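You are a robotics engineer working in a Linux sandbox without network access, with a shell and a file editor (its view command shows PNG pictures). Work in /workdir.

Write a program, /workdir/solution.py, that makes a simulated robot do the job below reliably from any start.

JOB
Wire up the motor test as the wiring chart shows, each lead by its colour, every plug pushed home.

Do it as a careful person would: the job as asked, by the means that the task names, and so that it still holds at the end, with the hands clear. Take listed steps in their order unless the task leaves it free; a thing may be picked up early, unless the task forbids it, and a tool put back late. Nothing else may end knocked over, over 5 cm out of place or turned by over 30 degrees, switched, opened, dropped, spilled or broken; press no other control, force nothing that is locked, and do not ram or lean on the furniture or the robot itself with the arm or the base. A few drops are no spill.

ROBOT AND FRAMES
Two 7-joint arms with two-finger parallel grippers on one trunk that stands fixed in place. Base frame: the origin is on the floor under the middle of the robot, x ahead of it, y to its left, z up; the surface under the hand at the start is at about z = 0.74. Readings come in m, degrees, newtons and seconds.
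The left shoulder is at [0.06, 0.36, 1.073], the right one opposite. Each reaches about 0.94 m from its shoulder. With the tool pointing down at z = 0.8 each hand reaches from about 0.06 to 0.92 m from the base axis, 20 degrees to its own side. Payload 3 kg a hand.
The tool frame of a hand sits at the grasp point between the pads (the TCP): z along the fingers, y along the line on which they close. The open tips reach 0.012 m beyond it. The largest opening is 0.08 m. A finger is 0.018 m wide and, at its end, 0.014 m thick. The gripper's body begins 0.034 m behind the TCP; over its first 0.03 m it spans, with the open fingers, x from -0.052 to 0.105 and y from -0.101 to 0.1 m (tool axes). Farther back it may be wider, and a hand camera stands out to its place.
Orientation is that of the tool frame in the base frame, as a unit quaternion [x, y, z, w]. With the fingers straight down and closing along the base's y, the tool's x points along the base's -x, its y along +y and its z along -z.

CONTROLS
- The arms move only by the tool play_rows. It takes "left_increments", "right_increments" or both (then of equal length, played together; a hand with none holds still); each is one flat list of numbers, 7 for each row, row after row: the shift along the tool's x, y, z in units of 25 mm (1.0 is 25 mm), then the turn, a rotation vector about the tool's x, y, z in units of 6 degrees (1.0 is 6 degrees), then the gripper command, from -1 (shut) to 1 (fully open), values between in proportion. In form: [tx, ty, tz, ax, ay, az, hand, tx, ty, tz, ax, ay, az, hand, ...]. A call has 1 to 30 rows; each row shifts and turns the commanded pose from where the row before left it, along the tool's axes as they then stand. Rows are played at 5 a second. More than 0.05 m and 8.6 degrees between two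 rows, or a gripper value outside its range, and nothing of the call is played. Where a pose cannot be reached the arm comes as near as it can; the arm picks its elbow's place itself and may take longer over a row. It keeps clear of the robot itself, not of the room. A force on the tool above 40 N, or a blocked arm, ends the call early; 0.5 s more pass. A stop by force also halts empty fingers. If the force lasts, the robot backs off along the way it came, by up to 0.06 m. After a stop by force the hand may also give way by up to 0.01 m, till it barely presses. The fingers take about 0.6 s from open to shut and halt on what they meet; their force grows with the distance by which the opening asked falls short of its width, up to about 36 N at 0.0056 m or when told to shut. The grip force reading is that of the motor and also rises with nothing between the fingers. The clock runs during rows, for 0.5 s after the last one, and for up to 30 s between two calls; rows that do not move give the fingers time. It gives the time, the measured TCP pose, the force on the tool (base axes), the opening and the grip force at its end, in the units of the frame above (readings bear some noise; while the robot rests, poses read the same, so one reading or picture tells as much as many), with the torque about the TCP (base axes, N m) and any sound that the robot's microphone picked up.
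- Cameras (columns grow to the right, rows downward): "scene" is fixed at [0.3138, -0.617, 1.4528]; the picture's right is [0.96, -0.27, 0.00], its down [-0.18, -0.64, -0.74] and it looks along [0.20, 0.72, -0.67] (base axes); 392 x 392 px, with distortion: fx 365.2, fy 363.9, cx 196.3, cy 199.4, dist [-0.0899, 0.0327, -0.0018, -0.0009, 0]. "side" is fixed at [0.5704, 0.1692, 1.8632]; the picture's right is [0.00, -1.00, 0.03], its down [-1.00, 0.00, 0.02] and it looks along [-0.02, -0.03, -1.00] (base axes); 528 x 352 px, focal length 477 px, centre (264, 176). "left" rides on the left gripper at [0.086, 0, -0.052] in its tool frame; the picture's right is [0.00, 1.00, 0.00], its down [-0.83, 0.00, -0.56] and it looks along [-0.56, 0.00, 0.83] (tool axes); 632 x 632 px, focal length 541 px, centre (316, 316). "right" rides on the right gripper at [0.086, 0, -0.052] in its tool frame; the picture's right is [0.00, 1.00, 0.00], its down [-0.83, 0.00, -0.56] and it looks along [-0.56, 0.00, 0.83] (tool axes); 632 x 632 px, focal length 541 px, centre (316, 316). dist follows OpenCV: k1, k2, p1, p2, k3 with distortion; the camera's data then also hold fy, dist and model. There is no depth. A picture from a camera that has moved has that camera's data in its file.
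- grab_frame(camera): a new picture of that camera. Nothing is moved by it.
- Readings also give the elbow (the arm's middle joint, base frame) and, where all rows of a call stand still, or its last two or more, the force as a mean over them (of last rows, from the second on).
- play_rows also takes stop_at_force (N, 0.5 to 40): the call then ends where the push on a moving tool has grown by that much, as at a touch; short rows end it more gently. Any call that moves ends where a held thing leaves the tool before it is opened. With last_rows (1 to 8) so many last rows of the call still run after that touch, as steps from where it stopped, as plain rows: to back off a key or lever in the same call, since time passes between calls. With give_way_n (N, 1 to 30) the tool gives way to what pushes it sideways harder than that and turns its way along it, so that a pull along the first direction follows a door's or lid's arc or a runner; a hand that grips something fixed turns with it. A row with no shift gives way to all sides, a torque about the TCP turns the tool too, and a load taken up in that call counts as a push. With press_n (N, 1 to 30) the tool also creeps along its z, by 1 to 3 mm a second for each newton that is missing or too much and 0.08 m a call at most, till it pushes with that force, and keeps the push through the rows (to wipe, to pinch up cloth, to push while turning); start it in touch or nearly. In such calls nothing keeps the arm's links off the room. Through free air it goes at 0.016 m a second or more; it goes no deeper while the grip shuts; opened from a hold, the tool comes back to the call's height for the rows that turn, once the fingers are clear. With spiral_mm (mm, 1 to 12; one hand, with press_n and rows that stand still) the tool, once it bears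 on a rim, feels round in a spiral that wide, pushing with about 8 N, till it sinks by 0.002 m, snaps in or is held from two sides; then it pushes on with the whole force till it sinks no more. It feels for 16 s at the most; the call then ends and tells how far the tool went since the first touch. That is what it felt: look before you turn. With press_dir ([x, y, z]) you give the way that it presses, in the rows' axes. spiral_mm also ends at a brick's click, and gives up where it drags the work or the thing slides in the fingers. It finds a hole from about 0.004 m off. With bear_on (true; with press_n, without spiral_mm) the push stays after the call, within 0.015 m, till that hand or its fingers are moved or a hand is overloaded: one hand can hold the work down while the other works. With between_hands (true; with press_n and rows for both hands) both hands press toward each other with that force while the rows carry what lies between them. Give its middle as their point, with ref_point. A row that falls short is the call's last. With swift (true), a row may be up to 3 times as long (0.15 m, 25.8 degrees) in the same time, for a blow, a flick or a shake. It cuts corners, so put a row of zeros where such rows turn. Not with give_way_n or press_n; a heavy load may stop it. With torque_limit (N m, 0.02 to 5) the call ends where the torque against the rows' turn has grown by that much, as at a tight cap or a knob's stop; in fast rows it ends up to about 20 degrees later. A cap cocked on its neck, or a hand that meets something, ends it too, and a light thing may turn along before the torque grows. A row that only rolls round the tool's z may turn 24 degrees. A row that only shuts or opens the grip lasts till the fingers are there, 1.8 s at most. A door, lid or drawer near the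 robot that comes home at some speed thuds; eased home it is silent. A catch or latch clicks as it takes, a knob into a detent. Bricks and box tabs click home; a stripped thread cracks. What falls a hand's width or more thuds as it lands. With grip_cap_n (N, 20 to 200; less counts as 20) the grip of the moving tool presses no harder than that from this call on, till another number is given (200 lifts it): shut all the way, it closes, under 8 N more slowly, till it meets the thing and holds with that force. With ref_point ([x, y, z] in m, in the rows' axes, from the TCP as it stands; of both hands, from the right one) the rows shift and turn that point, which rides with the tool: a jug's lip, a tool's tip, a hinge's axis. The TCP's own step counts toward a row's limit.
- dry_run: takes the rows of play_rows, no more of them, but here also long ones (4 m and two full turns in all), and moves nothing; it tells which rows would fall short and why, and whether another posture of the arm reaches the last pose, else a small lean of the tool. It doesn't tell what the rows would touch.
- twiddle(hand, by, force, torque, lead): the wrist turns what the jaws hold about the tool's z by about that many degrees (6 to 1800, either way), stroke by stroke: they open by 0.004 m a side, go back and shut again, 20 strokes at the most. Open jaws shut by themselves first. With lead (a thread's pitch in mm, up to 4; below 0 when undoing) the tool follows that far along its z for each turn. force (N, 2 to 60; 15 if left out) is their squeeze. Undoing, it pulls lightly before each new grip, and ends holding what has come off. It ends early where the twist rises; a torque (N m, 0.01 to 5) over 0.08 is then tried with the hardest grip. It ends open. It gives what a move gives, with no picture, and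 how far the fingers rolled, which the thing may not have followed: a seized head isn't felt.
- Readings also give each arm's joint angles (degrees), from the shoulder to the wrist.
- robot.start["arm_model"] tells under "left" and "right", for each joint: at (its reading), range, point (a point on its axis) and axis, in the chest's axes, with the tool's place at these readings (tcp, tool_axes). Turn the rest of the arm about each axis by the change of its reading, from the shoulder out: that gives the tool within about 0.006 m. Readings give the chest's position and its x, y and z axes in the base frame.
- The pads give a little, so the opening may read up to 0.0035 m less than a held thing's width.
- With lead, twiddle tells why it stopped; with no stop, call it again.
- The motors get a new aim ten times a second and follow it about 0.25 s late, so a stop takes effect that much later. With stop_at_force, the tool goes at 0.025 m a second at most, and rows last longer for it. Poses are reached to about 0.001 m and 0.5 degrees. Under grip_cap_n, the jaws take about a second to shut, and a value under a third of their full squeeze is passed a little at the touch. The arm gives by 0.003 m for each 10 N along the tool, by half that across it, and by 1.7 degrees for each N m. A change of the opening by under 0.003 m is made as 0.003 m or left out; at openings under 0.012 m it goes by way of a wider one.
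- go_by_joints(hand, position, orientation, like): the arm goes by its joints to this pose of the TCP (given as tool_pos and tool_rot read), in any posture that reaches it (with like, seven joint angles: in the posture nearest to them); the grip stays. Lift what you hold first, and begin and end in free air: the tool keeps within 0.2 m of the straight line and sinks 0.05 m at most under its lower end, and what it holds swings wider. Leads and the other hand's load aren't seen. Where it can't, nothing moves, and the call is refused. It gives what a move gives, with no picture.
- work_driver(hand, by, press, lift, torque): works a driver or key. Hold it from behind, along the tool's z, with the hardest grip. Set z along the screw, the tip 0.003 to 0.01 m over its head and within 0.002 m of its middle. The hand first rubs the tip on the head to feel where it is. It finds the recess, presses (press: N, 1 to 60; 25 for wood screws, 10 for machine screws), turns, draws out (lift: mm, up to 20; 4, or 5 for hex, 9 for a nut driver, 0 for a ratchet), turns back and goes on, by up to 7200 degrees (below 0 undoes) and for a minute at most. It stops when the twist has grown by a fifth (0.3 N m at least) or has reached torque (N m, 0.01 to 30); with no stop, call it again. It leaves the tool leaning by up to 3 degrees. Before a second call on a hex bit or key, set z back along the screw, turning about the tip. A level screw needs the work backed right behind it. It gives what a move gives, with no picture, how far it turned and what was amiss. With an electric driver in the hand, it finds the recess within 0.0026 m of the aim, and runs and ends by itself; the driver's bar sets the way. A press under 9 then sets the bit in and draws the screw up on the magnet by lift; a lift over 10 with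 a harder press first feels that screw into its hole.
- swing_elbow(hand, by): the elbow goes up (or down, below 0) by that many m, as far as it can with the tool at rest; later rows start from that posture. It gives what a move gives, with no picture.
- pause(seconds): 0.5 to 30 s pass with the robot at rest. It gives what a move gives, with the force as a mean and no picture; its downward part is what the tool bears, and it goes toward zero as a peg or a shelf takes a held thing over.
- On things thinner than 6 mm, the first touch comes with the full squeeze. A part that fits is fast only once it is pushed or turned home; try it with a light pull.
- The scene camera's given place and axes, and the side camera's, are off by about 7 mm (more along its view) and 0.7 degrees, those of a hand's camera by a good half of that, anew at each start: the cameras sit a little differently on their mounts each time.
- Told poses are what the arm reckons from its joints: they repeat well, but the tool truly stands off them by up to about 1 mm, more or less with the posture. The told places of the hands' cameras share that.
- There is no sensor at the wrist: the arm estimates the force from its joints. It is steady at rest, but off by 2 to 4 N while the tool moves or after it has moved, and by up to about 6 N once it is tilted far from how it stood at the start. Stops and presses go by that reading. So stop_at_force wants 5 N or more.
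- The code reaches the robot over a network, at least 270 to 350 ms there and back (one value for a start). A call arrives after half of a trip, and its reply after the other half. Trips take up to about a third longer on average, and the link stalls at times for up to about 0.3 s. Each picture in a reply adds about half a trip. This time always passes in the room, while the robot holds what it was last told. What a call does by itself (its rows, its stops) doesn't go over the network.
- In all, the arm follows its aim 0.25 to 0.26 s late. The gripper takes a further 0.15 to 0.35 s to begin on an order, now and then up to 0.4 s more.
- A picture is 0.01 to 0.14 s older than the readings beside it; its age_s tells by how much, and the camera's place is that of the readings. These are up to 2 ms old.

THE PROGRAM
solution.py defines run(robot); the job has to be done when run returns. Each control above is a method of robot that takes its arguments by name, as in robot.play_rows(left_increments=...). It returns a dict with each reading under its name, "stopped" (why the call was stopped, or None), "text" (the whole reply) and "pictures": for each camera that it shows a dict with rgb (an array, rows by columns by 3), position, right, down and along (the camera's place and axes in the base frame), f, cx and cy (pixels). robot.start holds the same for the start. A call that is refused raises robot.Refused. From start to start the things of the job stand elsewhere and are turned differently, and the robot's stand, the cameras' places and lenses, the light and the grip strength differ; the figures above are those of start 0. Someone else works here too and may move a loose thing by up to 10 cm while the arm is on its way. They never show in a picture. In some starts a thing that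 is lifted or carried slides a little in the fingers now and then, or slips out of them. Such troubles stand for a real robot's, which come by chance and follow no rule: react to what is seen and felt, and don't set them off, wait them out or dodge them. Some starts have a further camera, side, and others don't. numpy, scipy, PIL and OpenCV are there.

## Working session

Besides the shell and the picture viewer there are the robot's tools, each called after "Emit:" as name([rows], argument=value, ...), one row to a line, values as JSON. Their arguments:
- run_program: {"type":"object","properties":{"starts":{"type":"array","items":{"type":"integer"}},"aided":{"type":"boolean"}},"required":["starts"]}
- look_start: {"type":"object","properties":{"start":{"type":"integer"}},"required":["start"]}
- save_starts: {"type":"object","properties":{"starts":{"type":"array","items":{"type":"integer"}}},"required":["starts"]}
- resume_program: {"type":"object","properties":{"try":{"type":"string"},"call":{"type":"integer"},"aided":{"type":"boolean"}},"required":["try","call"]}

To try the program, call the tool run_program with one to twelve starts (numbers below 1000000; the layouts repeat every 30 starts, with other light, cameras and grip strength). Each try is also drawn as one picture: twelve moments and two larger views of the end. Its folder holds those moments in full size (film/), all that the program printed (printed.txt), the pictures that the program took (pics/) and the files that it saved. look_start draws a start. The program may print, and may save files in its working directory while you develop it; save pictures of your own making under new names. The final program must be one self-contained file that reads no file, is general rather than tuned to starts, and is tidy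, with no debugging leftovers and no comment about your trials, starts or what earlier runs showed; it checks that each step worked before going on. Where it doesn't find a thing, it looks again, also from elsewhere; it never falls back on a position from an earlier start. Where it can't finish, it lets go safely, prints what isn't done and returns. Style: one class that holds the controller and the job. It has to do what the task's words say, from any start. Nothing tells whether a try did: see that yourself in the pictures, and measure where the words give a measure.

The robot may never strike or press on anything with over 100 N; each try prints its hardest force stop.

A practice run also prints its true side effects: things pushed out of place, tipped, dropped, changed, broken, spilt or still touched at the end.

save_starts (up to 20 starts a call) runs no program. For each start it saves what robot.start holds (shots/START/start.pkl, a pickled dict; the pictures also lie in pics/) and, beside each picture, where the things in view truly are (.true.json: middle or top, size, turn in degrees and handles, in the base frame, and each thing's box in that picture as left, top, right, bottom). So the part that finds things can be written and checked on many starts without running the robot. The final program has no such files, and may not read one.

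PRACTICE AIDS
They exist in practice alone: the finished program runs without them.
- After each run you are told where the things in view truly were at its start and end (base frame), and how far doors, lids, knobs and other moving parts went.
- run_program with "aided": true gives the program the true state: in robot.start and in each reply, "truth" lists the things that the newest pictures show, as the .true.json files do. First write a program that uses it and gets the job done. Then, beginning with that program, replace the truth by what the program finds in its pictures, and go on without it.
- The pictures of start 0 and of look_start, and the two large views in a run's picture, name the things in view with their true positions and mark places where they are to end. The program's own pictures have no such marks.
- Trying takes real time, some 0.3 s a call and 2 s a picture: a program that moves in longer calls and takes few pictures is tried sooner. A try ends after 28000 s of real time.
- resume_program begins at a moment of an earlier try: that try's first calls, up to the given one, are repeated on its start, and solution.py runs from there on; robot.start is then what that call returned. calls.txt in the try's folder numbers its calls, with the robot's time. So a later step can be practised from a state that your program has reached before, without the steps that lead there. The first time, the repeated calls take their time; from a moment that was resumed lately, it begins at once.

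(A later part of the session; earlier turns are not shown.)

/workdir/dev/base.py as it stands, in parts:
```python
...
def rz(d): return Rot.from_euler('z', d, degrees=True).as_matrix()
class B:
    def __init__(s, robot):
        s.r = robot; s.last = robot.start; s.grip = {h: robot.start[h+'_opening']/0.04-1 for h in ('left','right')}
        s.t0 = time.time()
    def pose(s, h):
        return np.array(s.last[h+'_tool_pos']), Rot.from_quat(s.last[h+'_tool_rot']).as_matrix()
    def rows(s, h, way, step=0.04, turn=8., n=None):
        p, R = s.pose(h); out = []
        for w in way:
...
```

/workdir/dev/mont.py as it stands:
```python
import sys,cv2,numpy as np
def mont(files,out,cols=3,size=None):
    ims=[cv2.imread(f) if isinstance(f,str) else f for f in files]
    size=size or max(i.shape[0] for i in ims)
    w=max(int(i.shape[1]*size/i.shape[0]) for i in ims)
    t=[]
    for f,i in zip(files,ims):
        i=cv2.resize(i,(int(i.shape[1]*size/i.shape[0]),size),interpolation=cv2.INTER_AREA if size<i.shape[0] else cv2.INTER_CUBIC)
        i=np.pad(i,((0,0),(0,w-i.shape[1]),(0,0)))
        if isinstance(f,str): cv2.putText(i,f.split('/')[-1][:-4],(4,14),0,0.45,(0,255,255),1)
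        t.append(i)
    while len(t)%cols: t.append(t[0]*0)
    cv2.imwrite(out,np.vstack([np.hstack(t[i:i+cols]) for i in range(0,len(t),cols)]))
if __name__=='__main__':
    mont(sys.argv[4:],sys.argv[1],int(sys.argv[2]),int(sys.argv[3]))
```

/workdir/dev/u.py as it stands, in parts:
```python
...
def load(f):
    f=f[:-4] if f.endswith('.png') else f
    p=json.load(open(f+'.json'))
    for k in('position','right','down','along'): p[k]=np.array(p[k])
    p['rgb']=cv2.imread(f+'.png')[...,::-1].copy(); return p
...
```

Emit:
run_program(starts=[0,16,6,13,21,17])

```text
start 0: the program ran to its end; ended at 39 s after 24 calls; force stops 0; side effects: none; picture: runs/008_start0/film.png
truly, at the start (base frame, m): red lead middle [0.726, 0.484, 0.742]; red plug middle [0.602, 0.433, 0.746], turned -59.0 degrees; red plug middle [0.623, 0.399, 0.746], turned -59.0 degrees; yellow lead middle [0.561, -0.293, 0.742]; yellow plug middle [0.443, -0.228, 0.746], turned -110.0 degrees; yellow plug middle [0.429, -0.266, 0.746], turned -110.0 degrees; blue lead middle [0.673, 0.565, 0.752]; blue plug middle [0.559, 0.538, 0.746], turned -76.0 degrees; blue plug middle [0.569, 0.499, 0.746], turned -76.0 degrees; black lead middle [0.733, -0.154, 0.742]; black plug middle [0.599, -0.154, 0.746], turned -81.0 degrees; black plug middle [0.605, -0.194, 0.746], turned -81.0 degrees; green lead middle [0.551, 0.154, 0.742]; green plug middle [0.44, 0.23, 0.746], turned -116.0 degrees; green plug middle [0.423, 0.193, 0.746], turned -116.0 degrees; purple lead middle [0.667, -0.231, 0.742]
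truly, at the end (base frame, m): red lead middle [0.726, 0.484, 0.742]; red plug middle [0.602, 0.433, 0.746], turned -59.0 degrees; red plug middle [0.623, 0.399, 0.746], turned -59.0 degrees; yellow lead middle [0.561, -0.293, 0.742]; yellow plug middle [0.443, -0.228, 0.746], turned -110.0 degrees; yellow plug middle [0.429, -0.266, 0.746], turned -110.0 degrees; blue lead middle [0.673, 0.565, 0.752]; blue plug middle [0.559, 0.538, 0.746], turned -76.0 degrees; blue plug middle [0.569, 0.499, 0.746], turned -76.0 degrees; black lead middle [0.733, -0.154, 0.742]; black plug middle [0.599, -0.154, 0.746], turned -81.0 degrees; black plug middle [0.605, -0.194, 0.746], turned -81.0 degrees; green lead middle [0.551, 0.154, 0.742]; green plug middle [0.44, 0.23, 0.746], turned -116.0 degrees; green plug middle [0.423, 0.193, 0.746], turned -116.0 degrees; purple lead middle [0.667, -0.231, 0.742]
 0.4202 1.1315] err [-0.      0.0002 -0.0003] aerr 0.17 F [-1.2, -1.2, 0.3] T [-0.1, -0.05, -0.18] open 0.08 0.0 q [-6.3, -4.8, -0.2, 112.6, -2.2, 92.0, -6.4] None []
pic left 1.9 None
left clock 8.8 real 8.6 (2.3) rows 10 [0.5541 0.1004 1.186 ] err [ 0.0001  0.     -0.0002] aerr 0.19 F [-0.2, -0.5, 0.6] T [-0.01, 0.1, -0.05] open 0.08 0.0 q [12.6, 14.4, 16.9, 80.9, -1.0, 105.0, 9.5] None []
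pic left 1.3 None
left clock 11.5 real 11.5 (1.6) rows 7 [0.5893 0.1943 1.0478] err [-0.0001  0.0002  0.0005] aerr 0.20 F [-0.6, 0.8, 1.2] T [-0.24, -0.11, -0.02] open 0.0285 0.0 q [5.7, 8.9, 15.8, 109.4, -13.0, 73.7, -38.4] None []
pic left 2.2 None
left clock 15.3 real 17.0 (3.3) rows 12 [0.543  0.0048 1.041 ] err [ 0.0004 -0.0007 -0.0011] aerr 0.27 F [-2.0, -1.0, 0.3] T [0.08, -0.12, -0.02] open 0.0285 0.1 q [18.9, 14.3, 16.5, 104.0, 4.3, 68.3, 53.5] None []
pic left 1.7 None
left clock 18.2 real 21.1 (2.3) rows 7 [0.6078 0.1542 1.1794] err [0.     0.0013 0.0008] aerr 0.14 F [0.3, -0.7, -0.7] T [0.08, 0.09, -0.1] open 0.0797 0.1 q [10.4, -5.0, 10.1, 112.6, -0.5, 57.2, 5.8] None []
pic left 1.8 None
left clock 21.5 real 25.3 (2.4) rows 9 [0.4739 0.3597 1.0145] err [-0.0009 -0.0003 -0.001 ] aerr 0.32 F [-3.2, 0.0, 0.2] T [-0.1, -0.36, -0.04] open 0.0275 0.1 q [0.8, -7.4, -0.8, 133.2, 0.1, 73.9, -0.2] None []
pic left 1.5 None
right clock 25.4 real 30.1 (3.2) rows 11 [0.5535 0.0592 1.1852] err [-0.0005 -0.0004 -0.001 ] aerr 0.35 F [-0.2, 0.2, -0.2] T [-0.08, -0.07, 0.13] open 0.08 0.1 q [35.4, 40.1, 5.8, 40.2, 3.3, 118.5, 21.6] None []
pic right 2.1 None
right clock 28.2 real 34.3 (2.1) rows 7 [ 0.589  -0.0341  1.0467] err [-0.0004 -0.     -0.0006] aerr 0.33 F [-0.8, 0.2, 1.2] T [-0.01, -0.05, 0.07] open 0.0282 0.1 q [30.1, 22.1, 4.5, 90.0, -9.1, 81.2, -28.1] None []
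pic right 1.6 None
right clock 32.0 real 38.6 (2.7) rows 12 [0.544  0.1555 1.0425] err [0.0014 0.001  0.0004] aerr 0.56 F [-0.5, 0.6, 0.1] T [-0.08, -0.05, 0.17] open 0.0282 0.2 q [44.2, 33.5, 0.4, 74.1, 8.8, 76.8, 62.7] None []
pic right 1.5 None
right clock 34.8 real 41.6 (1.4) rows 7 [0.6077 0.0068 1.1773] err [-0.0001 -0.0003 -0.0013] aerr 0.44 F [-0.7, 1.2, 2.4] T [-0.27, 0.11, 0.0] open 0.08 0.1 q [36.8, 9.0, -1.9, 95.5, -5.3, 61.4, 21.5] None []
pic right 1.1 None
right clock 38.6 real 44.5 (1.8) rows 12 [ 0.4735 -0.3595  1.015 ] err [-0.0013  0.0005 -0.0005] aerr 0.47 F [-1.2, 0.7, -1.5] T [-0.32, -0.14, 0.14] open 0.0278 0.0 q [17.8, -7.4, -17.4, 132.8, -1.8, 74.7, 1.6] None []
pic right 1.5 None

start 16: the program ran to its end; ended at 39 s after 24 calls; force stops 0; side effects: none; picture: runs/008_start16/film.png
truly, at the start (base frame, m): red lead middle [0.506, 0.246, 0.742]; red plug middle [0.373, 0.237, 0.746], turned -78.0 degrees; red plug middle [0.381, 0.198, 0.746], turned -78.0 degrees; yellow lead middle [0.561, -0.414, 0.742]; yellow plug middle [0.433, -0.455, 0.746], turned -63.0 degrees; yellow plug middle [0.451, -0.491, 0.746], turned -63.0 degrees; blue lead middle [0.696, 0.274, 0.742]; blue plug middle [0.588, 0.354, 0.746], turned -118.0 degrees; blue plug middle [0.57, 0.318, 0.746], turned -118.0 degrees; black lead middle [0.527, -0.298, 0.743]; black plug middle [0.39, -0.293, 0.746], turned -71.0 degrees; black plug middle [0.403, -0.332, 0.746], turned -72.0 degrees; green lead middle [0.676, 0.156, 0.742]; green plug middle [0.56, 0.21, 0.746], turned -119.0 degrees; green plug middle [0.54, 0.175, 0.746], turned -119.0 degrees; purple lead middle [0.609, -0.326, 0.742]
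truly, at the end (base frame, m): red lead middle [0.506, 0.246, 0.742]; red plug middle [0.373, 0.237, 0.746], turned -78.0 degrees; red plug middle [0.381, 0.198, 0.746], turned -78.0 degrees; yellow lead middle [0.561, -0.414, 0.742]; yellow plug middle [0.433, -0.455, 0.746], turned -63.0 degrees; yellow plug middle [0.451, -0.491, 0.746], turned -63.0 degrees; blue lead middle [0.696, 0.274, 0.742]; blue plug middle [0.588, 0.354, 0.746], turned -118.0 degrees; blue plug middle [0.57, 0.318, 0.746], turned -118.0 degrees; black lead middle [0.527, -0.298, 0.743]; black plug middle [0.39, -0.293, 0.746], turned -71.0 degrees; black plug middle [0.403, -0.332, 0.746], turned -72.0 degrees; green lead middle [0.676, 0.156, 0.742]; green plug middle [0.56, 0.21, 0.746], turned -119.0 degrees; green plug middle [0.54, 0.175, 0.746], turned -119.0 degrees; purple lead middle [0.609, -0.326, 0.742]
8 0.4209 1.1324] err [-0.0005  0.0009  0.0006] aerr 0.27 F [-2.2, -0.3, -1.3] T [-0.01, -0.07, -0.17] open 0.08 0.1 q [2.0, -5.0, -8.3, 112.6, -2.7, 92.1, -5.6] None []
pic left 1.5 None
left clock 7.9 real 7.8 (2.0) rows 10 [0.5524 0.0993 1.185 ] err [-0.0016 -0.0011 -0.0012] aerr 0.27 F [-1.6, 2.1, -0.5] T [-0.18, 0.08, -0.06] open 0.08 0.1 q [19.2, 13.8, 9.2, 81.4, 0.5, 104.7, 8.3] None []
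pic left 1.6 None
left clock 10.8 real 11.2 (1.8) rows 7 [0.5897 0.1944 1.0473] err [ 0.0003  0.0003 -0.    ] aerr 0.50 F [-0.9, 0.3, -0.4] T [-0.15, -0.01, -0.31] open 0.0278 0.0 q [12.9, 8.9, 8.3, 109.1, -12.2, 73.8, -39.3] None []
pic left 1.3 None
left clock 14.6 real 15.1 (2.6) rows 12 [0.5433 0.0053 1.0425] err [ 0.0007 -0.0002  0.0004] aerr 0.41 F [-1.5, 1.6, -0.2] T [-0.29, 0.03, -0.08] open 0.0278 0.1 q [24.8, 13.5, 9.9, 104.4, 6.4, 67.9, 52.0] None []
pic left 1.7 None
left clock 17.4 real 18.4 (1.6) rows 7 [0.6076 0.1532 1.1791] err [-0.0002  0.0003  0.0005] aerr 0.09 F [-0.5, 0.9, -0.6] T [-0.18, -0.02, -0.01] open 0.0798 0.1 q [17.0, -4.8, 4.0, 112.6, -1.4, 57.2, 6.4] None []
pic left 1.3 None
left clock 20.7 real 21.6 (1.9) rows 9 [0.475  0.3602 1.0157] err [0.0002 0.0002 0.0002] aerr 0.26 F [-0.7, 0.6, 0.1] T [-0.19, 0.0, 0.1] open 0.0285 0.0 q [6.8, -7.2, -6.6, 132.7, -0.8, 74.4, 0.9] None []
pic left 1.4 None
right clock 24.4 real 25.3 (2.3) rows 11 [0.5542 0.0601 1.1853] err [ 0.0002  0.0005 -0.0009] aerr 0.23 F [-0.1, 0.2, -0.8] T [0.09, -0.04, 0.22] open 0.08 0.0 q [30.3, 41.4, 17.3, 39.2, -3.3, 118.9, 24.5] None []
pic right 1.2 None
right clock 27.3 real 28.3 (1.8) rows 7 [ 0.5898 -0.035   1.0467] err [ 0.0004 -0.0009 -0.0006] aerr 0.22 F [-0.6, 1.1, 1.5] T [-0.01, -0.09, 0.19] open 0.0278 0.0 q [17.5, 23.2, 19.8, 89.8, -14.9, 82.2, -24.6] None []
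pic right 1.7 None
right clock 31.1 real 32.6 (2.7) rows 12 [0.5426 0.1551 1.0427] err [0.     0.0006 0.0006] aerr 0.20 F [-1.5, 0.2, 0.1] T [-0.06, -0.23, 0.18] open 0.0278 0.0 q [34.7, 33.9, 13.7, 74.6, 1.7, 76.3, 65.7] None []
pic right 1.3 None
right clock 34.2 real 35.9 (1.9) rows 7 [0.6073 0.0065 1.1792] err [-0.0005 -0.0006  0.0006] aerr 0.42 F [0.4, 0.3, 0.2] T [-0.24, 0.07, 0.01] open 0.08 0.0 q [24.2, 9.1, 11.8, 95.3, -8.5, 61.9, 23.9] None []
pic right 1.6 None
right clock 38.0 real 40.0 (2.5) rows 12 [ 0.4755 -0.3596  1.0142] err [ 0.0007  0.0004 -0.0013] aerr 0.17 F [-1.4, 2.0, 1.1] T [-0.29, -0.2, 0.24] open 0.0275 0.1 q [5.6, -7.0, -5.5, 132.8, -0.5, 74.1, 0.4] None []
pic right 1.3 None

start 6: the program ran to its end; ended at 38 s after 24 calls; force stops 0; side effects: none; picture: runs/008_start6/film.png
truly, at the start (base frame, m): red lead middle [0.696, 0.452, 0.742]; red plug middle [0.568, 0.493, 0.746], turned -99.0 degrees; red plug middle [0.562, 0.453, 0.746], turned -99.0 degrees; yellow lead middle [0.584, -0.304, 0.742]; yellow plug middle [0.454, -0.273, 0.746], turned -95.0 degrees; yellow plug middle [0.45, -0.313, 0.746], turned -95.0 degrees; blue lead middle [0.557, 0.562, 0.742]; blue plug middle [0.424, 0.582, 0.746], turned -90.0 degrees; blue plug middle [0.424, 0.542, 0.746], turned -90.0 degrees; black lead middle [0.672, -0.212, 0.742]; black plug middle [0.583, -0.112, 0.746], turned -130.0 degrees; black plug middle [0.557, -0.143, 0.746], turned -130.0 degrees; green lead middle [0.477, 0.378, 0.742]; green plug middle [0.344, 0.348, 0.746], turned -59.0 degrees; green plug middle [0.365, 0.313, 0.746], turned -59.0 degrees; purple lead middle [0.532, -0.109, 0.745]
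truly, at the end (base frame, m): red lead middle [0.696, 0.452, 0.742]; red plug middle [0.568, 0.493, 0.746], turned -99.0 degrees; red plug middle [0.562, 0.453, 0.746], turned -99.0 degrees; yellow lead middle [0.584, -0.304, 0.742]; yellow plug middle [0.454, -0.273, 0.746], turned -95.0 degrees; yellow plug middle [0.45, -0.313, 0.746], turned -95.0 degrees; blue lead middle [0.557, 0.562, 0.742]; blue plug middle [0.424, 0.582, 0.746], turned -90.0 degrees; blue plug middle [0.424, 0.542, 0.746], turned -90.0 degrees; black lead middle [0.672, -0.212, 0.742]; black plug middle [0.583, -0.112, 0.746], turned -130.0 degrees; black plug middle [0.557, -0.143, 0.746], turned -130.0 degrees; green lead middle [0.477, 0.378, 0.742]; green plug middle [0.344, 0.348, 0.746], turned -59.0 degrees; green plug middle [0.365, 0.313, 0.746], turned -59.0 degrees; purple lead middle [0.532, -0.109, 0.745]
15  0.42   1.1321] err [-0.0003  0.      0.0003] aerr 0.17 F [1.0, 0.8, 0.6] T [-0.22, 0.03, -0.07] open 0.08 0.1 q [-6.1, -4.9, -0.3, 112.6, -2.3, 92.1, -6.2] None []
pic left 1.8 None
left clock 8.8 real 9.4 (2.5) rows 10 [0.5546 0.1011 1.186 ] err [ 0.0006  0.0007 -0.0002] aerr 0.27 F [0.2, 0.5, 0.9] T [-0.21, -0.18, 0.02] open 0.08 0.0 q [12.7, 14.4, 16.7, 80.9, -1.0, 105.0, 9.6] None []
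pic left 1.2 None
left clock 11.5 real 12.3 (1.7) rows 7 [0.589  0.1932 1.0474] err [-0.0004 -0.0009  0.0001] aerr 0.46 F [0.2, 0.5, 0.2] T [-0.17, -0.04, -0.06] open 0.0279 0.0 q [6.0, 9.0, 15.7, 109.3, -12.9, 73.7, -38.5] None []
pic left 1.6 None
left clock 15.2 real 16.3 (2.3) rows 12 [0.5434 0.0056 1.0419] err [ 0.0008  0.0001 -0.0002] aerr 0.52 F [2.1, 0.6, 1.2] T [-0.13, 0.16, 0.01] open 0.0279 0.1 q [18.9, 13.8, 16.4, 104.6, 4.6, 67.5, 53.4] None []
pic left 1.3 None
left clock 17.9 real 19.7 (2.2) rows 7 [0.6084 0.1527 1.1792] err [ 0.0006 -0.0002  0.0006] aerr 0.34 F [-0.3, 0.3, 1.0] T [-0.03, -0.07, 0.06] open 0.0798 0.1 q [10.6, -4.5, 10.2, 112.0, -1.0, 57.7, 6.1] None []
pic left 1.8 None
left clock 21.0 real 23.9 (2.3) rows 9 [0.4748 0.3595 1.0143] err [-0.     -0.0005 -0.0012] aerr 0.37 F [1.1, 0.4, 1.8] T [-0.15, 0.04, 0.15] open 0.0276 0.0 q [0.9, -7.1, -0.9, 132.9, 0.2, 74.1, -0.2] None []
pic left 1.5 None
right clock 24.6 real 28.4 (3.0) rows 11 [0.5517 0.0598 1.1862] err [-0.0023  0.0002 -0.    ] aerr 0.54 F [0.9, 0.9, -0.3] T [-0.3, 0.14, -0.01] open 0.08 0.0 q [32.8, 40.6, 11.6, 39.8, 0.3, 119.0, 22.6] None []
pic right 1.9 None
right clock 27.4 real 32.4 (2.1) rows 7 [ 0.59   -0.0349  1.0479] err [ 0.0006 -0.0008  0.0006] aerr 0.25 F [0.2, -0.1, -0.4] T [-0.27, 0.13, -0.04] open 0.0281 0.1 q [22.6, 22.5, 13.6, 89.9, -12.4, 81.7, -25.8] None []
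pic right 1.4 None
right clock 31.1 real 37.0 (3.2) rows 12 [0.5422 0.1547 1.0417] err [-0.0004  0.0002 -0.0004] aerr 0.13 F [0.2, 1.2, -0.1] T [-0.34, 0.09, 0.07] open 0.0281 0.1 q [38.5, 33.5, 8.4, 74.7, 4.6, 76.4, 64.5] None []
pic right 2.0 None
right clock 33.8 real 41.2 (2.2) rows 7 [0.6082 0.0062 1.1791] err [ 0.0004 -0.0009  0.0005] aerr 0.44 F [0.6, -0.4, 0.2] T [-0.23, 0.26, 0.06] open 0.08 0.0 q [29.1, 8.9, 6.3, 95.5, -7.0, 61.4, 22.8] None []
pic right 1.3 None
right clock 37.6 real 45.6 (3.2) rows 12 [ 0.4736 -0.3597  1.0166] err [-0.0012  0.0003  0.0011] aerr 0.22 F [1.2, 1.8, -1.3] T [-0.27, 0.19, 0.02] open 0.0279 0.1 q [10.5, -7.5, -10.2, 132.8, -1.1, 74.6, 1.0] None []
pic right 1.5 None

start 13: the program ran to its end; ended at 37 s after 24 calls; force stops 0; side effects: none; picture: runs/008_start13/film.png
truly, at the start (base frame, m): red lead middle [0.592, 0.308, 0.742]; red plug middle [0.457, 0.322, 0.746], turned -82.0 degrees; red plug middle [0.463, 0.281, 0.746], turned -82.0 degrees; yellow lead middle [0.768, -0.493, 0.742]; yellow plug middle [0.675, -0.396, 0.746], turned -128.0 degrees; yellow plug middle [0.651, -0.427, 0.746], turned -128.0 degrees; blue lead middle [0.652, 0.389, 0.742]; blue plug middle [0.518, 0.374, 0.746], turned -75.0 degrees; blue plug middle [0.529, 0.336, 0.746], turned -75.0 degrees; black lead middle [0.601, -0.2, 0.77]; black plug middle [0.496, -0.212, 0.746], turned -86.0 degrees; black plug middle [0.499, -0.252, 0.746], turned -86.0 degrees; green lead middle [0.609, 0.185, 0.742]; green plug middle [0.502, 0.193, 0.746], turned -125.0 degrees; green plug middle [0.479, 0.16, 0.746], turned -125.0 degrees; purple lead middle [0.673, -0.293, 0.742]
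truly, at the end (base frame, m): red lead middle [0.592, 0.308, 0.742]; red plug middle [0.457, 0.322, 0.746], turned -82.0 degrees; red plug middle [0.463, 0.281, 0.746], turned -82.0 degrees; yellow lead middle [0.768, -0.493, 0.742]; yellow plug middle [0.675, -0.396, 0.746], turned -128.0 degrees; yellow plug middle [0.651, -0.427, 0.746], turned -128.0 degrees; blue lead middle [0.652, 0.389, 0.742]; blue plug middle [0.518, 0.374, 0.746], turned -75.0 degrees; blue plug middle [0.529, 0.336, 0.746], turned -75.0 degrees; black lead middle [0.601, -0.2, 0.77]; black plug middle [0.496, -0.212, 0.746], turned -86.0 degrees; black plug middle [0.499, -0.252, 0.746], turned -86.0 degrees; green lead middle [0.609, 0.185, 0.742]; green plug middle [0.502, 0.193, 0.746], turned -125.0 degrees; green plug middle [0.479, 0.16, 0.746], turned -125.0 degrees; purple lead middle [0.673, -0.293, 0.742]
05 1.1324] err [-0.0007  0.0005  0.0006] aerr 0.25 F [2.9, -1.4, -0.4] T [0.16, 0.14, -0.14] open 0.0799 0.0 q [1.4, -5.1, -7.7, 112.8, -2.8, 92.0, -5.6] None []
pic left 1.5 None
left clock 8.0 real 8.4 (2.4) rows 10 [0.5542 0.1005 1.1856] err [ 0.0002  0.0001 -0.0006] aerr 0.11 F [2.2, 0.3, -0.1] T [0.02, 0.06, 0.07] open 0.0799 0.0 q [18.7, 14.1, 9.6, 80.8, 0.5, 105.1, 8.4] None []
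pic left 1.5 None
left clock 10.6 real 11.2 (1.3) rows 7 [0.5893 0.1942 1.0479] err [-0.0001  0.0001  0.0006] aerr 0.39 F [1.8, -1.6, 0.5] T [0.04, 0.01, 0.02] open 0.0278 0.1 q [12.3, 8.8, 8.8, 109.3, -11.8, 73.6, -39.2] None []
pic left 1.3 None
left clock 14.3 real 15.1 (2.5) rows 12 [0.5416 0.0046 1.0414] err [-0.001  -0.0009 -0.0007] aerr 0.10 F [2.6, -0.5, 1.7] T [0.01, 0.16, -0.05] open 0.0278 0.1 q [24.6, 13.7, 10.4, 104.4, 6.1, 68.0, 52.2] None []
pic left 1.7 None
left clock 17.0 real 18.1 (1.3) rows 7 [0.6083 0.1532 1.1786] err [0.0005 0.0003 0.    ] aerr 0.30 F [1.2, 0.5, -0.1] T [-0.11, -0.03, -0.01] open 0.0799 0.0 q [16.6, -4.6, 4.3, 112.3, -1.4, 57.3, 6.2] None []
pic left 1.2 None
left clock 20.0 real 21.1 (1.9) rows 9 [0.4741 0.3592 1.016 ] err [-0.0007 -0.0008  0.0005] aerr 0.41 F [1.3, -0.8, 1.2] T [0.16, 0.07, 0.0] open 0.0285 0.0 q [6.4, -7.4, -6.2, 133.0, -0.5, 74.2, 0.9] None []
pic left 1.4 None
right clock 23.8 real 25.5 (3.1) rows 11 [0.5555 0.0596 1.187 ] err [ 0.0015 -0.      0.0008] aerr 0.34 F [-0.6, 0.7, -1.0] T [-0.18, -0.1, 0.11] open 0.0799 0.0 q [30.4, 42.3, 17.6, 37.3, -3.4, 119.8, 24.4] None []
pic right 1.1 None
right clock 26.5 real 28.4 (1.8) rows 7 [ 0.5896 -0.0347  1.0464] err [ 0.0002 -0.0006 -0.0009] aerr 0.35 F [-2.6, -0.8, -1.2] T [-0.04, -0.14, 0.14] open 0.0285 0.1 q [17.4, 23.2, 20.0, 89.9, -15.2, 82.1, -24.3] None []
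pic right 1.7 None
right clock 30.3 real 32.6 (2.4) rows 12 [0.5419 0.1548 1.043 ] err [-0.0007  0.0003  0.0009] aerr 0.22 F [-0.7, -0.3, 0.0] T [-0.11, -0.09, 0.15] open 0.0285 0.1 q [34.5, 33.8, 13.9, 74.7, 1.6, 76.5, 65.9] None []
pic right 1.2 None
right clock 33.1 real 35.7 (2.0) rows 7 [0.6077 0.0057 1.1787] err [-0.0001 -0.0014  0.0001] aerr 0.39 F [-3.5, 2.5, -0.8] T [-0.36, -0.27, 0.04] open 0.0799 0.1 q [23.7, 8.9, 12.1, 95.8, -7.9, 61.3, 23.3] None []
pic right 1.6 None
right clock 36.8 real 39.6 (2.3) rows 12 [ 0.4728 -0.3598  1.0155] err [-0.002   0.0002 -0.    ] aerr 0.14 F [-2.0, 1.4, 0.5] T [-0.26, -0.29, 0.12] open 0.0281 0.1 q [5.3, -7.4, -5.2, 133.0, -0.5, 74.4, 0.5] None []
pic right 1.2 None

start 21: the program ran to its end; ended at 39 s after 24 calls; force stops 0; side effects: none; picture: runs/008_start21/film.png
truly, at the start (base frame, m): red lead middle [0.503, 0.193, 0.761]; red plug middle [0.422, 0.274, 0.746], turned -126.0 degrees; red plug middle [0.398, 0.242, 0.746], turned -126.0 degrees; yellow lead middle [0.677, -0.365, 0.742]; yellow plug middle [0.543, -0.356, 0.746], turned -85.0 degrees; yellow plug middle [0.547, -0.396, 0.746], turned -85.0 degrees; blue lead middle [0.646, 0.419, 0.742]; blue plug middle [0.513, 0.438, 0.746], turned -90.0 degrees; blue plug middle [0.513, 0.398, 0.746], turned -90.0 degrees; black lead middle [0.519, -0.168, 0.744]; black plug middle [0.402, -0.099, 0.746], turned -89.0 degrees; black plug middle [0.403, -0.139, 0.746], turned -89.0 degrees; green lead middle [0.702, 0.314, 0.742]; green plug middle [0.568, 0.326, 0.746], turned -87.0 degrees; green plug middle [0.57, 0.286, 0.746], turned -87.0 degrees; purple lead middle [0.53, -0.2, 0.742]
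truly, at the end (base frame, m): red lead middle [0.503, 0.193, 0.761]; red plug middle [0.422, 0.274, 0.746], turned -126.0 degrees; red plug middle [0.398, 0.242, 0.746], turned -126.0 degrees; yellow lead middle [0.677, -0.365, 0.742]; yellow plug middle [0.543, -0.356, 0.746], turned -85.0 degrees; yellow plug middle [0.547, -0.396, 0.746], turned -85.0 degrees; blue lead middle [0.646, 0.419, 0.742]; blue plug middle [0.513, 0.438, 0.746], turned -90.0 degrees; blue plug middle [0.513, 0.398, 0.746], turned -90.0 degrees; black lead middle [0.519, -0.168, 0.744]; black plug middle [0.402, -0.099, 0.746], turned -89.0 degrees; black plug middle [0.403, -0.139, 0.746], turned -89.0 degrees; green lead middle [0.702, 0.314, 0.742]; green plug middle [0.568, 0.326, 0.746], turned -87.0 degrees; green plug middle [0.57, 0.286, 0.746], turned -87.0 degrees; purple lead middle [0.53, -0.2, 0.742]
15  0.4202 1.1313] err [-0.0003  0.0002 -0.0005] aerr 0.33 F [-0.9, 0.7, -1.4] T [-0.13, -0.01, 0.08] open 0.08 0.1 q [-0.9, -4.9, -5.5, 112.7, -2.4, 92.0, -6.2] None []
pic left 1.9 None
left clock 8.1 real 8.3 (2.0) rows 10 [0.5547 0.1002 1.1851] err [ 0.0007 -0.0002 -0.0011] aerr 0.56 F [0.5, -0.3, 0.5] T [-0.18, 0.07, 0.09] open 0.08 0.1 q [16.9, 14.2, 11.7, 80.8, -0.1, 105.0, 9.2] None []
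pic left 1.6 None
left clock 11.0 real 11.9 (2.0) rows 7 [0.5896 0.194  1.0467] err [ 0.0002 -0.0001 -0.0006] aerr 0.47 F [-0.3, 0.8, -1.1] T [-0.19, -0.05, 0.05] open 0.0278 0.1 q [10.4, 8.7, 11.0, 109.6, -12.5, 73.2, -39.2] None []
pic left 1.2 None
left clock 14.8 real 15.2 (2.1) rows 12 [0.5433 0.0043 1.0427] err [ 0.0007 -0.0012  0.0006] aerr 0.53 F [0.1, 0.1, 0.1] T [-0.09, 0.0, 0.07] open 0.0278 0.1 q [22.9, 13.9, 12.2, 104.0, 5.4, 68.2, 53.0] None []
pic left 1.6 None
left clock 17.6 real 18.5 (1.7) rows 7 [0.609  0.1539 1.1779] err [ 0.0012  0.001  -0.0007] aerr 0.29 F [-0.3, 0.3, -0.4] T [-0.17, -0.07, 0.17] open 0.08 0.1 q [14.6, -4.5, 6.1, 112.3, -0.9, 57.3, 6.0] None []
pic left 1.3 None
left clock 20.8 real 21.4 (1.6) rows 9 [0.4742 0.3604 1.0145] err [-0.0006  0.0004 -0.001 ] aerr 0.27 F [0.4, -0.6, -0.6] T [-0.01, -0.09, 0.04] open 0.0276 0.0 q [4.5, -7.1, -4.6, 132.9, -0.3, 74.3, 0.3] None []
pic left 1.5 None
right clock 24.8 real 25.5 (2.7) rows 11 [0.5551 0.0597 1.1854] err [ 0.0011  0.0001 -0.0008] aerr 0.25 F [-1.4, 0.6, 0.3] T [-0.01, 0.1, 0.15] open 0.08 0.0 q [32.8, 41.9, 11.9, 37.7, -0.2, 119.6, 23.2] None []
pic right 1.2 None
right clock 27.7 real 28.6 (1.9) rows 7 [ 0.5896 -0.0344  1.0478] err [ 0.0002 -0.0003  0.0005] aerr 0.26 F [-1.2, -0.9, 1.1] T [0.37, 0.12, 0.1] open 0.0277 0.1 q [22.2, 22.6, 14.1, 89.9, -12.6, 81.8, -26.0] None []
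pic right 1.5 None
right clock 31.5 real 32.6 (2.5) rows 12 [0.5429 0.1554 1.0412] err [ 0.0003  0.0009 -0.0009] aerr 0.46 F [-1.2, -0.4, 0.1] T [-0.03, -0.02, -0.03] open 0.0277 0.0 q [38.3, 33.5, 8.8, 74.7, 4.0, 76.2, 64.7] None []
pic right 1.3 None
right clock 34.4 real 35.6 (1.8) rows 7 [0.6079 0.0058 1.1783] err [ 0.0001 -0.0013 -0.0003] aerr 0.60 F [0.8, 0.1, 1.0] T [-0.31, 0.24, 0.0] open 0.08 0.1 q [28.5, 9.0, 6.8, 95.3, -6.4, 61.9, 22.4] None []
pic right 1.6 None
right clock 38.2 real 39.7 (2.5) rows 12 [ 0.4742 -0.36    1.0167] err [-0.0006  0.      0.0012] aerr 0.47 F [0.9, 1.5, -0.1] T [-0.25, 0.48, 0.0] open 0.0284 0.0 q [10.0, -7.6, -9.8, 133.0, -1.1, 74.2, 1.3] None []
pic right 1.4 None

start 17: the program ran to its end; ended at 39 s after 24 calls; force stops 0; side effects: none; picture: runs/008_start17/film.png
truly, at the start (base frame, m): red lead middle [0.543, 0.415, 0.742]; red plug middle [0.417, 0.462, 0.746], turned -102.0 degrees; red plug middle [0.409, 0.422, 0.746], turned -102.0 degrees; yellow lead middle [0.53, -0.323, 0.742]; yellow plug middle [0.418, -0.249, 0.746], turned -115.0 degrees; yellow plug middle [0.401, -0.285, 0.746], turned -115.0 degrees; blue lead middle [0.459, 0.382, 0.746]; blue plug middle [0.375, 0.372, 0.746], turned -125.0 degrees; blue plug middle [0.352, 0.339, 0.746], turned -125.0 degrees; black lead middle [0.467, -0.138, 0.743]; black plug middle [0.352, -0.081, 0.746], turned -59.0 degrees; black plug middle [0.373, -0.115, 0.746], turned -59.0 degrees; green lead middle [0.604, 0.347, 0.742]; green plug middle [0.473, 0.375, 0.746], turned -93.0 degrees; green plug middle [0.47, 0.335, 0.746], turned -93.0 degrees; purple lead middle [0.564, -0.257, 0.742]
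truly, at the end (base frame, m): red lead middle [0.543, 0.415, 0.742]; red plug middle [0.417, 0.462, 0.746], turned -102.0 degrees; red plug middle [0.409, 0.422, 0.746], turned -102.0 degrees; yellow lead middle [0.53, -0.323, 0.742]; yellow plug middle [0.418, -0.249, 0.746], turned -115.0 degrees; yellow plug middle [0.401, -0.285, 0.746], turned -115.0 degrees; blue lead middle [0.459, 0.382, 0.746]; blue plug middle [0.375, 0.372, 0.746], turned -125.0 degrees; blue plug middle [0.352, 0.339, 0.746], turned -125.0 degrees; black lead middle [0.467, -0.138, 0.743]; black plug middle [0.352, -0.081, 0.746], turned -59.0 degrees; black plug middle [0.373, -0.115, 0.746], turned -59.0 degrees; green lead middle [0.604, 0.347, 0.742]; green plug middle [0.473, 0.375, 0.746], turned -93.0 degrees; green plug middle [0.47, 0.335, 0.746], turned -93.0 degrees; purple lead middle [0.564, -0.257, 0.742]
198 1.1317] err [-0.0004 -0.0002 -0.0001] aerr 0.24 F [-1.6, 2.1, 2.1] T [-0.08, -0.42, 0.08] open 0.08 0.1 q [-3.4, -5.0, -2.9, 112.7, -2.4, 92.0, -6.1] None []
pic left 1.4 None
left clock 7.9 real 8.8 (2.4) rows 10 [0.556  0.1011 1.1857] err [ 0.002   0.0007 -0.0005] aerr 0.65 F [0.6, 2.4, 3.6] T [-0.28, -0.08, 0.29] open 0.08 0.0 q [14.8, 14.9, 14.1, 80.1, -0.3, 105.7, 9.4] None []
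pic left 1.6 None
left clock 10.7 real 12.3 (1.9) rows 7 [0.5897 0.1937 1.0483] err [ 0.0003 -0.0004  0.001 ] aerr 0.51 F [0.7, 2.5, 2.6] T [-0.46, -0.09, 0.13] open 0.0277 0.1 q [8.2, 8.6, 13.2, 109.7, -12.9, 73.0, -38.8] None []
pic left 1.2 None
left clock 14.8 real 16.4 (2.9) rows 12 [0.5434 0.005  1.0416] err [ 0.0008 -0.0005 -0.0005] aerr 0.15 F [-0.5, 2.4, -0.6] T [-0.19, -0.09, 0.1] open 0.0277 0.0 q [20.9, 14.0, 14.2, 104.2, 5.2, 68.1, 52.8] None []
pic left 1.6 None
left clock 17.6 real 20.4 (2.4) rows 7 [0.6086 0.1535 1.1786] err [0.0008 0.0006 0.    ] aerr 0.14 F [-0.5, 3.0, 1.6] T [-0.43, -0.26, -0.04] open 0.08 0.1 q [12.7, -4.6, 8.1, 112.3, -1.2, 57.4, 6.3] None []
pic left 1.2 None
left clock 20.8 real 23.7 (2.1) rows 9 [0.4735 0.3593 1.0148] err [-0.0013 -0.0007 -0.0007] aerr 0.40 F [-1.3, 1.1, 1.4] T [-0.06, -0.37, 0.28] open 0.0279 0.0 q [2.8, -7.5, -2.8, 133.2, -0.1, 73.9, 0.3] None []
pic left 1.5 None
right clock 24.6 real 27.8 (2.6) rows 11 [0.5553 0.0593 1.1867] err [ 0.0013 -0.0003  0.0005] aerr 0.41 F [1.1, -0.7, 1.2] T [-0.08, 0.07, -0.18] open 0.08 0.1 q [31.9, 41.7, 13.8, 38.0, -1.3, 119.5, 23.7] None []
pic right 1.3 None
right clock 27.5 real 30.9 (1.8) rows 7 [ 0.589  -0.0345  1.0472] err [-0.0004 -0.0004 -0.0001] aerr 0.31 F [-1.3, -1.0, 1.0] T [-0.16, 0.07, -0.14] open 0.0277 0.0 q [20.6, 22.7, 16.1, 90.0, -13.5, 81.9, -25.5] None []
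pic right 1.7 None
right clock 31.3 real 34.9 (2.3) rows 12 [0.5428 0.155  1.042 ] err [ 0.0002  0.0005 -0.0001] aerr 0.18 F [-0.4, -1.3, 1.2] T [-0.09, -0.3, -0.06] open 0.0277 0.1 q [36.9, 33.7, 10.5, 74.4, 3.5, 76.5, 65.1] None []
pic right 1.3 None
right clock 34.1 real 37.9 (1.8) rows 7 [0.6081 0.0066 1.1791] err [ 0.0003 -0.0005  0.0005] aerr 0.14 F [-1.2, -1.2, 1.2] T [0.1, -0.03, 0.05] open 0.0796 0.0 q [27.1, 9.1, 8.5, 95.3, -7.3, 61.7, 23.0] None []
pic right 1.6 None
right clock 37.8 real 42.0 (2.5) rows 12 [ 0.4743 -0.3607  1.0157] err [-0.0005 -0.0007  0.0002] aerr 0.23 F [-0.4, -1.9, 2.4] T [-0.04, -0.16, -0.31] open 0.0283 0.1 q [8.5, -7.3, -8.4, 132.8, -0.9, 74.4, 0.9] None []
pic right 1.3 None
```

```bash
cd /workdir; ls -ld --time-style=full-iso runs/*/ ; ls -l --time-style=full-iso runs/*/solution.py runs/*/log.pkl | tail -12
```

```text
drwxr-xr-x 4 agent agent 4096 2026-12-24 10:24:18.682987449 +0000 runs/003_start0/
drwxr-xr-x 4 agent agent 4096 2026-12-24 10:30:31.383003169 +0000 runs/004_start0/
drwxr-xr-x 4 agent agent 4096 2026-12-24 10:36:09.263017420 +0000 runs/005_start0/
drwxr-xr-x 4 agent agent 4096 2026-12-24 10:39:57.419027043 +0000 runs/006_start0/
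drwxr-xr-x 4 agent agent 4096 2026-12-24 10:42:38.035033818 +0000 runs/007_start0/
drwxr-xr-x 4 agent agent 4096 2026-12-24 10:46:26.423043451 +0000 runs/008_start0/
drwxr-xr-x 4 agent agent 4096 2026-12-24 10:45:51.039041958 +0000 runs/008_start13/
drwxr-xr-x 4 agent agent 4096 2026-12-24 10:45:50.451041934 +0000 runs/008_start16/
drwxr-xr-x 4 agent agent 4096 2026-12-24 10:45:54.467042103 +0000 runs/008_start17/
drwxr-xr-x 4 agent agent 4096 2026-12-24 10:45:48.263041841 +0000 runs/008_start21/
drwxr-xr-x 4 agent agent 4096 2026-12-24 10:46:21.411043239 +0000 runs/008_start6/
-rw-r--r-- 1 agent agent 14385987 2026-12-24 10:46:20.443145164 +0000 runs/008_start0/log.pkl
-rw-r--r-- 1 agent agent     3433 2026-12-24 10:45:33.580207785 +0000 runs/008_start0/solution.py
-rw-r--r-- 1 agent agent 14385987 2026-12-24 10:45:44.035041663 +0000 runs/008_start13/log.pkl
-rw-r--r-- 1 agent agent     3433 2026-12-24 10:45:02.426284602 +0000 runs/008_start13/solution.py
-rw-r--r-- 1 agent agent 14385987 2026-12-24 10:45:42.967041618 +0000 runs/008_start16/log.pkl
-rw-r--r-- 1 agent agent     3433 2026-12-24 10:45:00.800798769 +0000 runs/008_start16/solution.py
-rw-r--r-- 1 agent agent 14385987 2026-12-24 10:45:46.383411743 +0000 runs/008_start17/log.pkl
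-rw-r--r-- 1 agent agent     3433 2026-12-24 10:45:02.120629083 +0000 runs/008_start17/solution.py
-rw-r--r-- 1 agent agent 14385987 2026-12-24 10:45:40.975041534 +0000 runs/008_start21/log.pkl
-rw-r--r-- 1 agent agent     3433 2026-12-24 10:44:58.799904828 +0000 runs/008_start21/solution.py
-rw-r--r-- 1 agent agent 14385987 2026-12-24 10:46:15.743043000 +0000 runs/008_start6/log.pkl
-rw-r--r-- 1 agent agent     3433 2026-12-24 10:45:27.732766683 +0000 runs/008_start6/solution.py
```

```bash
cd /workdir; sed -i 's/^class B:/import builtins\n_log = open("log.txt", "a") if "runs" in os.getcwd() else None\ndef print(*a, **k): builtins.print(*a, file=_log, flush=True)\nclass B:/' dev/base.py; df -h /workdir | tail -1; python3 - <<'EOF'
import pickle,sys;sys.path.insert(0,'dev')
from mont import *
L=pickle.load(open('runs/008_start16/log.pkl','rb'))
mont([q['rgb'][::-1,::-1,::-1].copy() for q in L],'v/a.png',4,440)
ims=[]
for s in (0,6,13,21,17,16):
    L=pickle.load(open(f'runs/008_start{s}/log.pkl','rb'))
    ims+=[L[2]['rgb'][::-1,::-1,::-1].copy()]
mont(ims,'v/b.png',3,600)
EOF
```

```text
/dev/vda        252G  1.8G   80G   3% /
```

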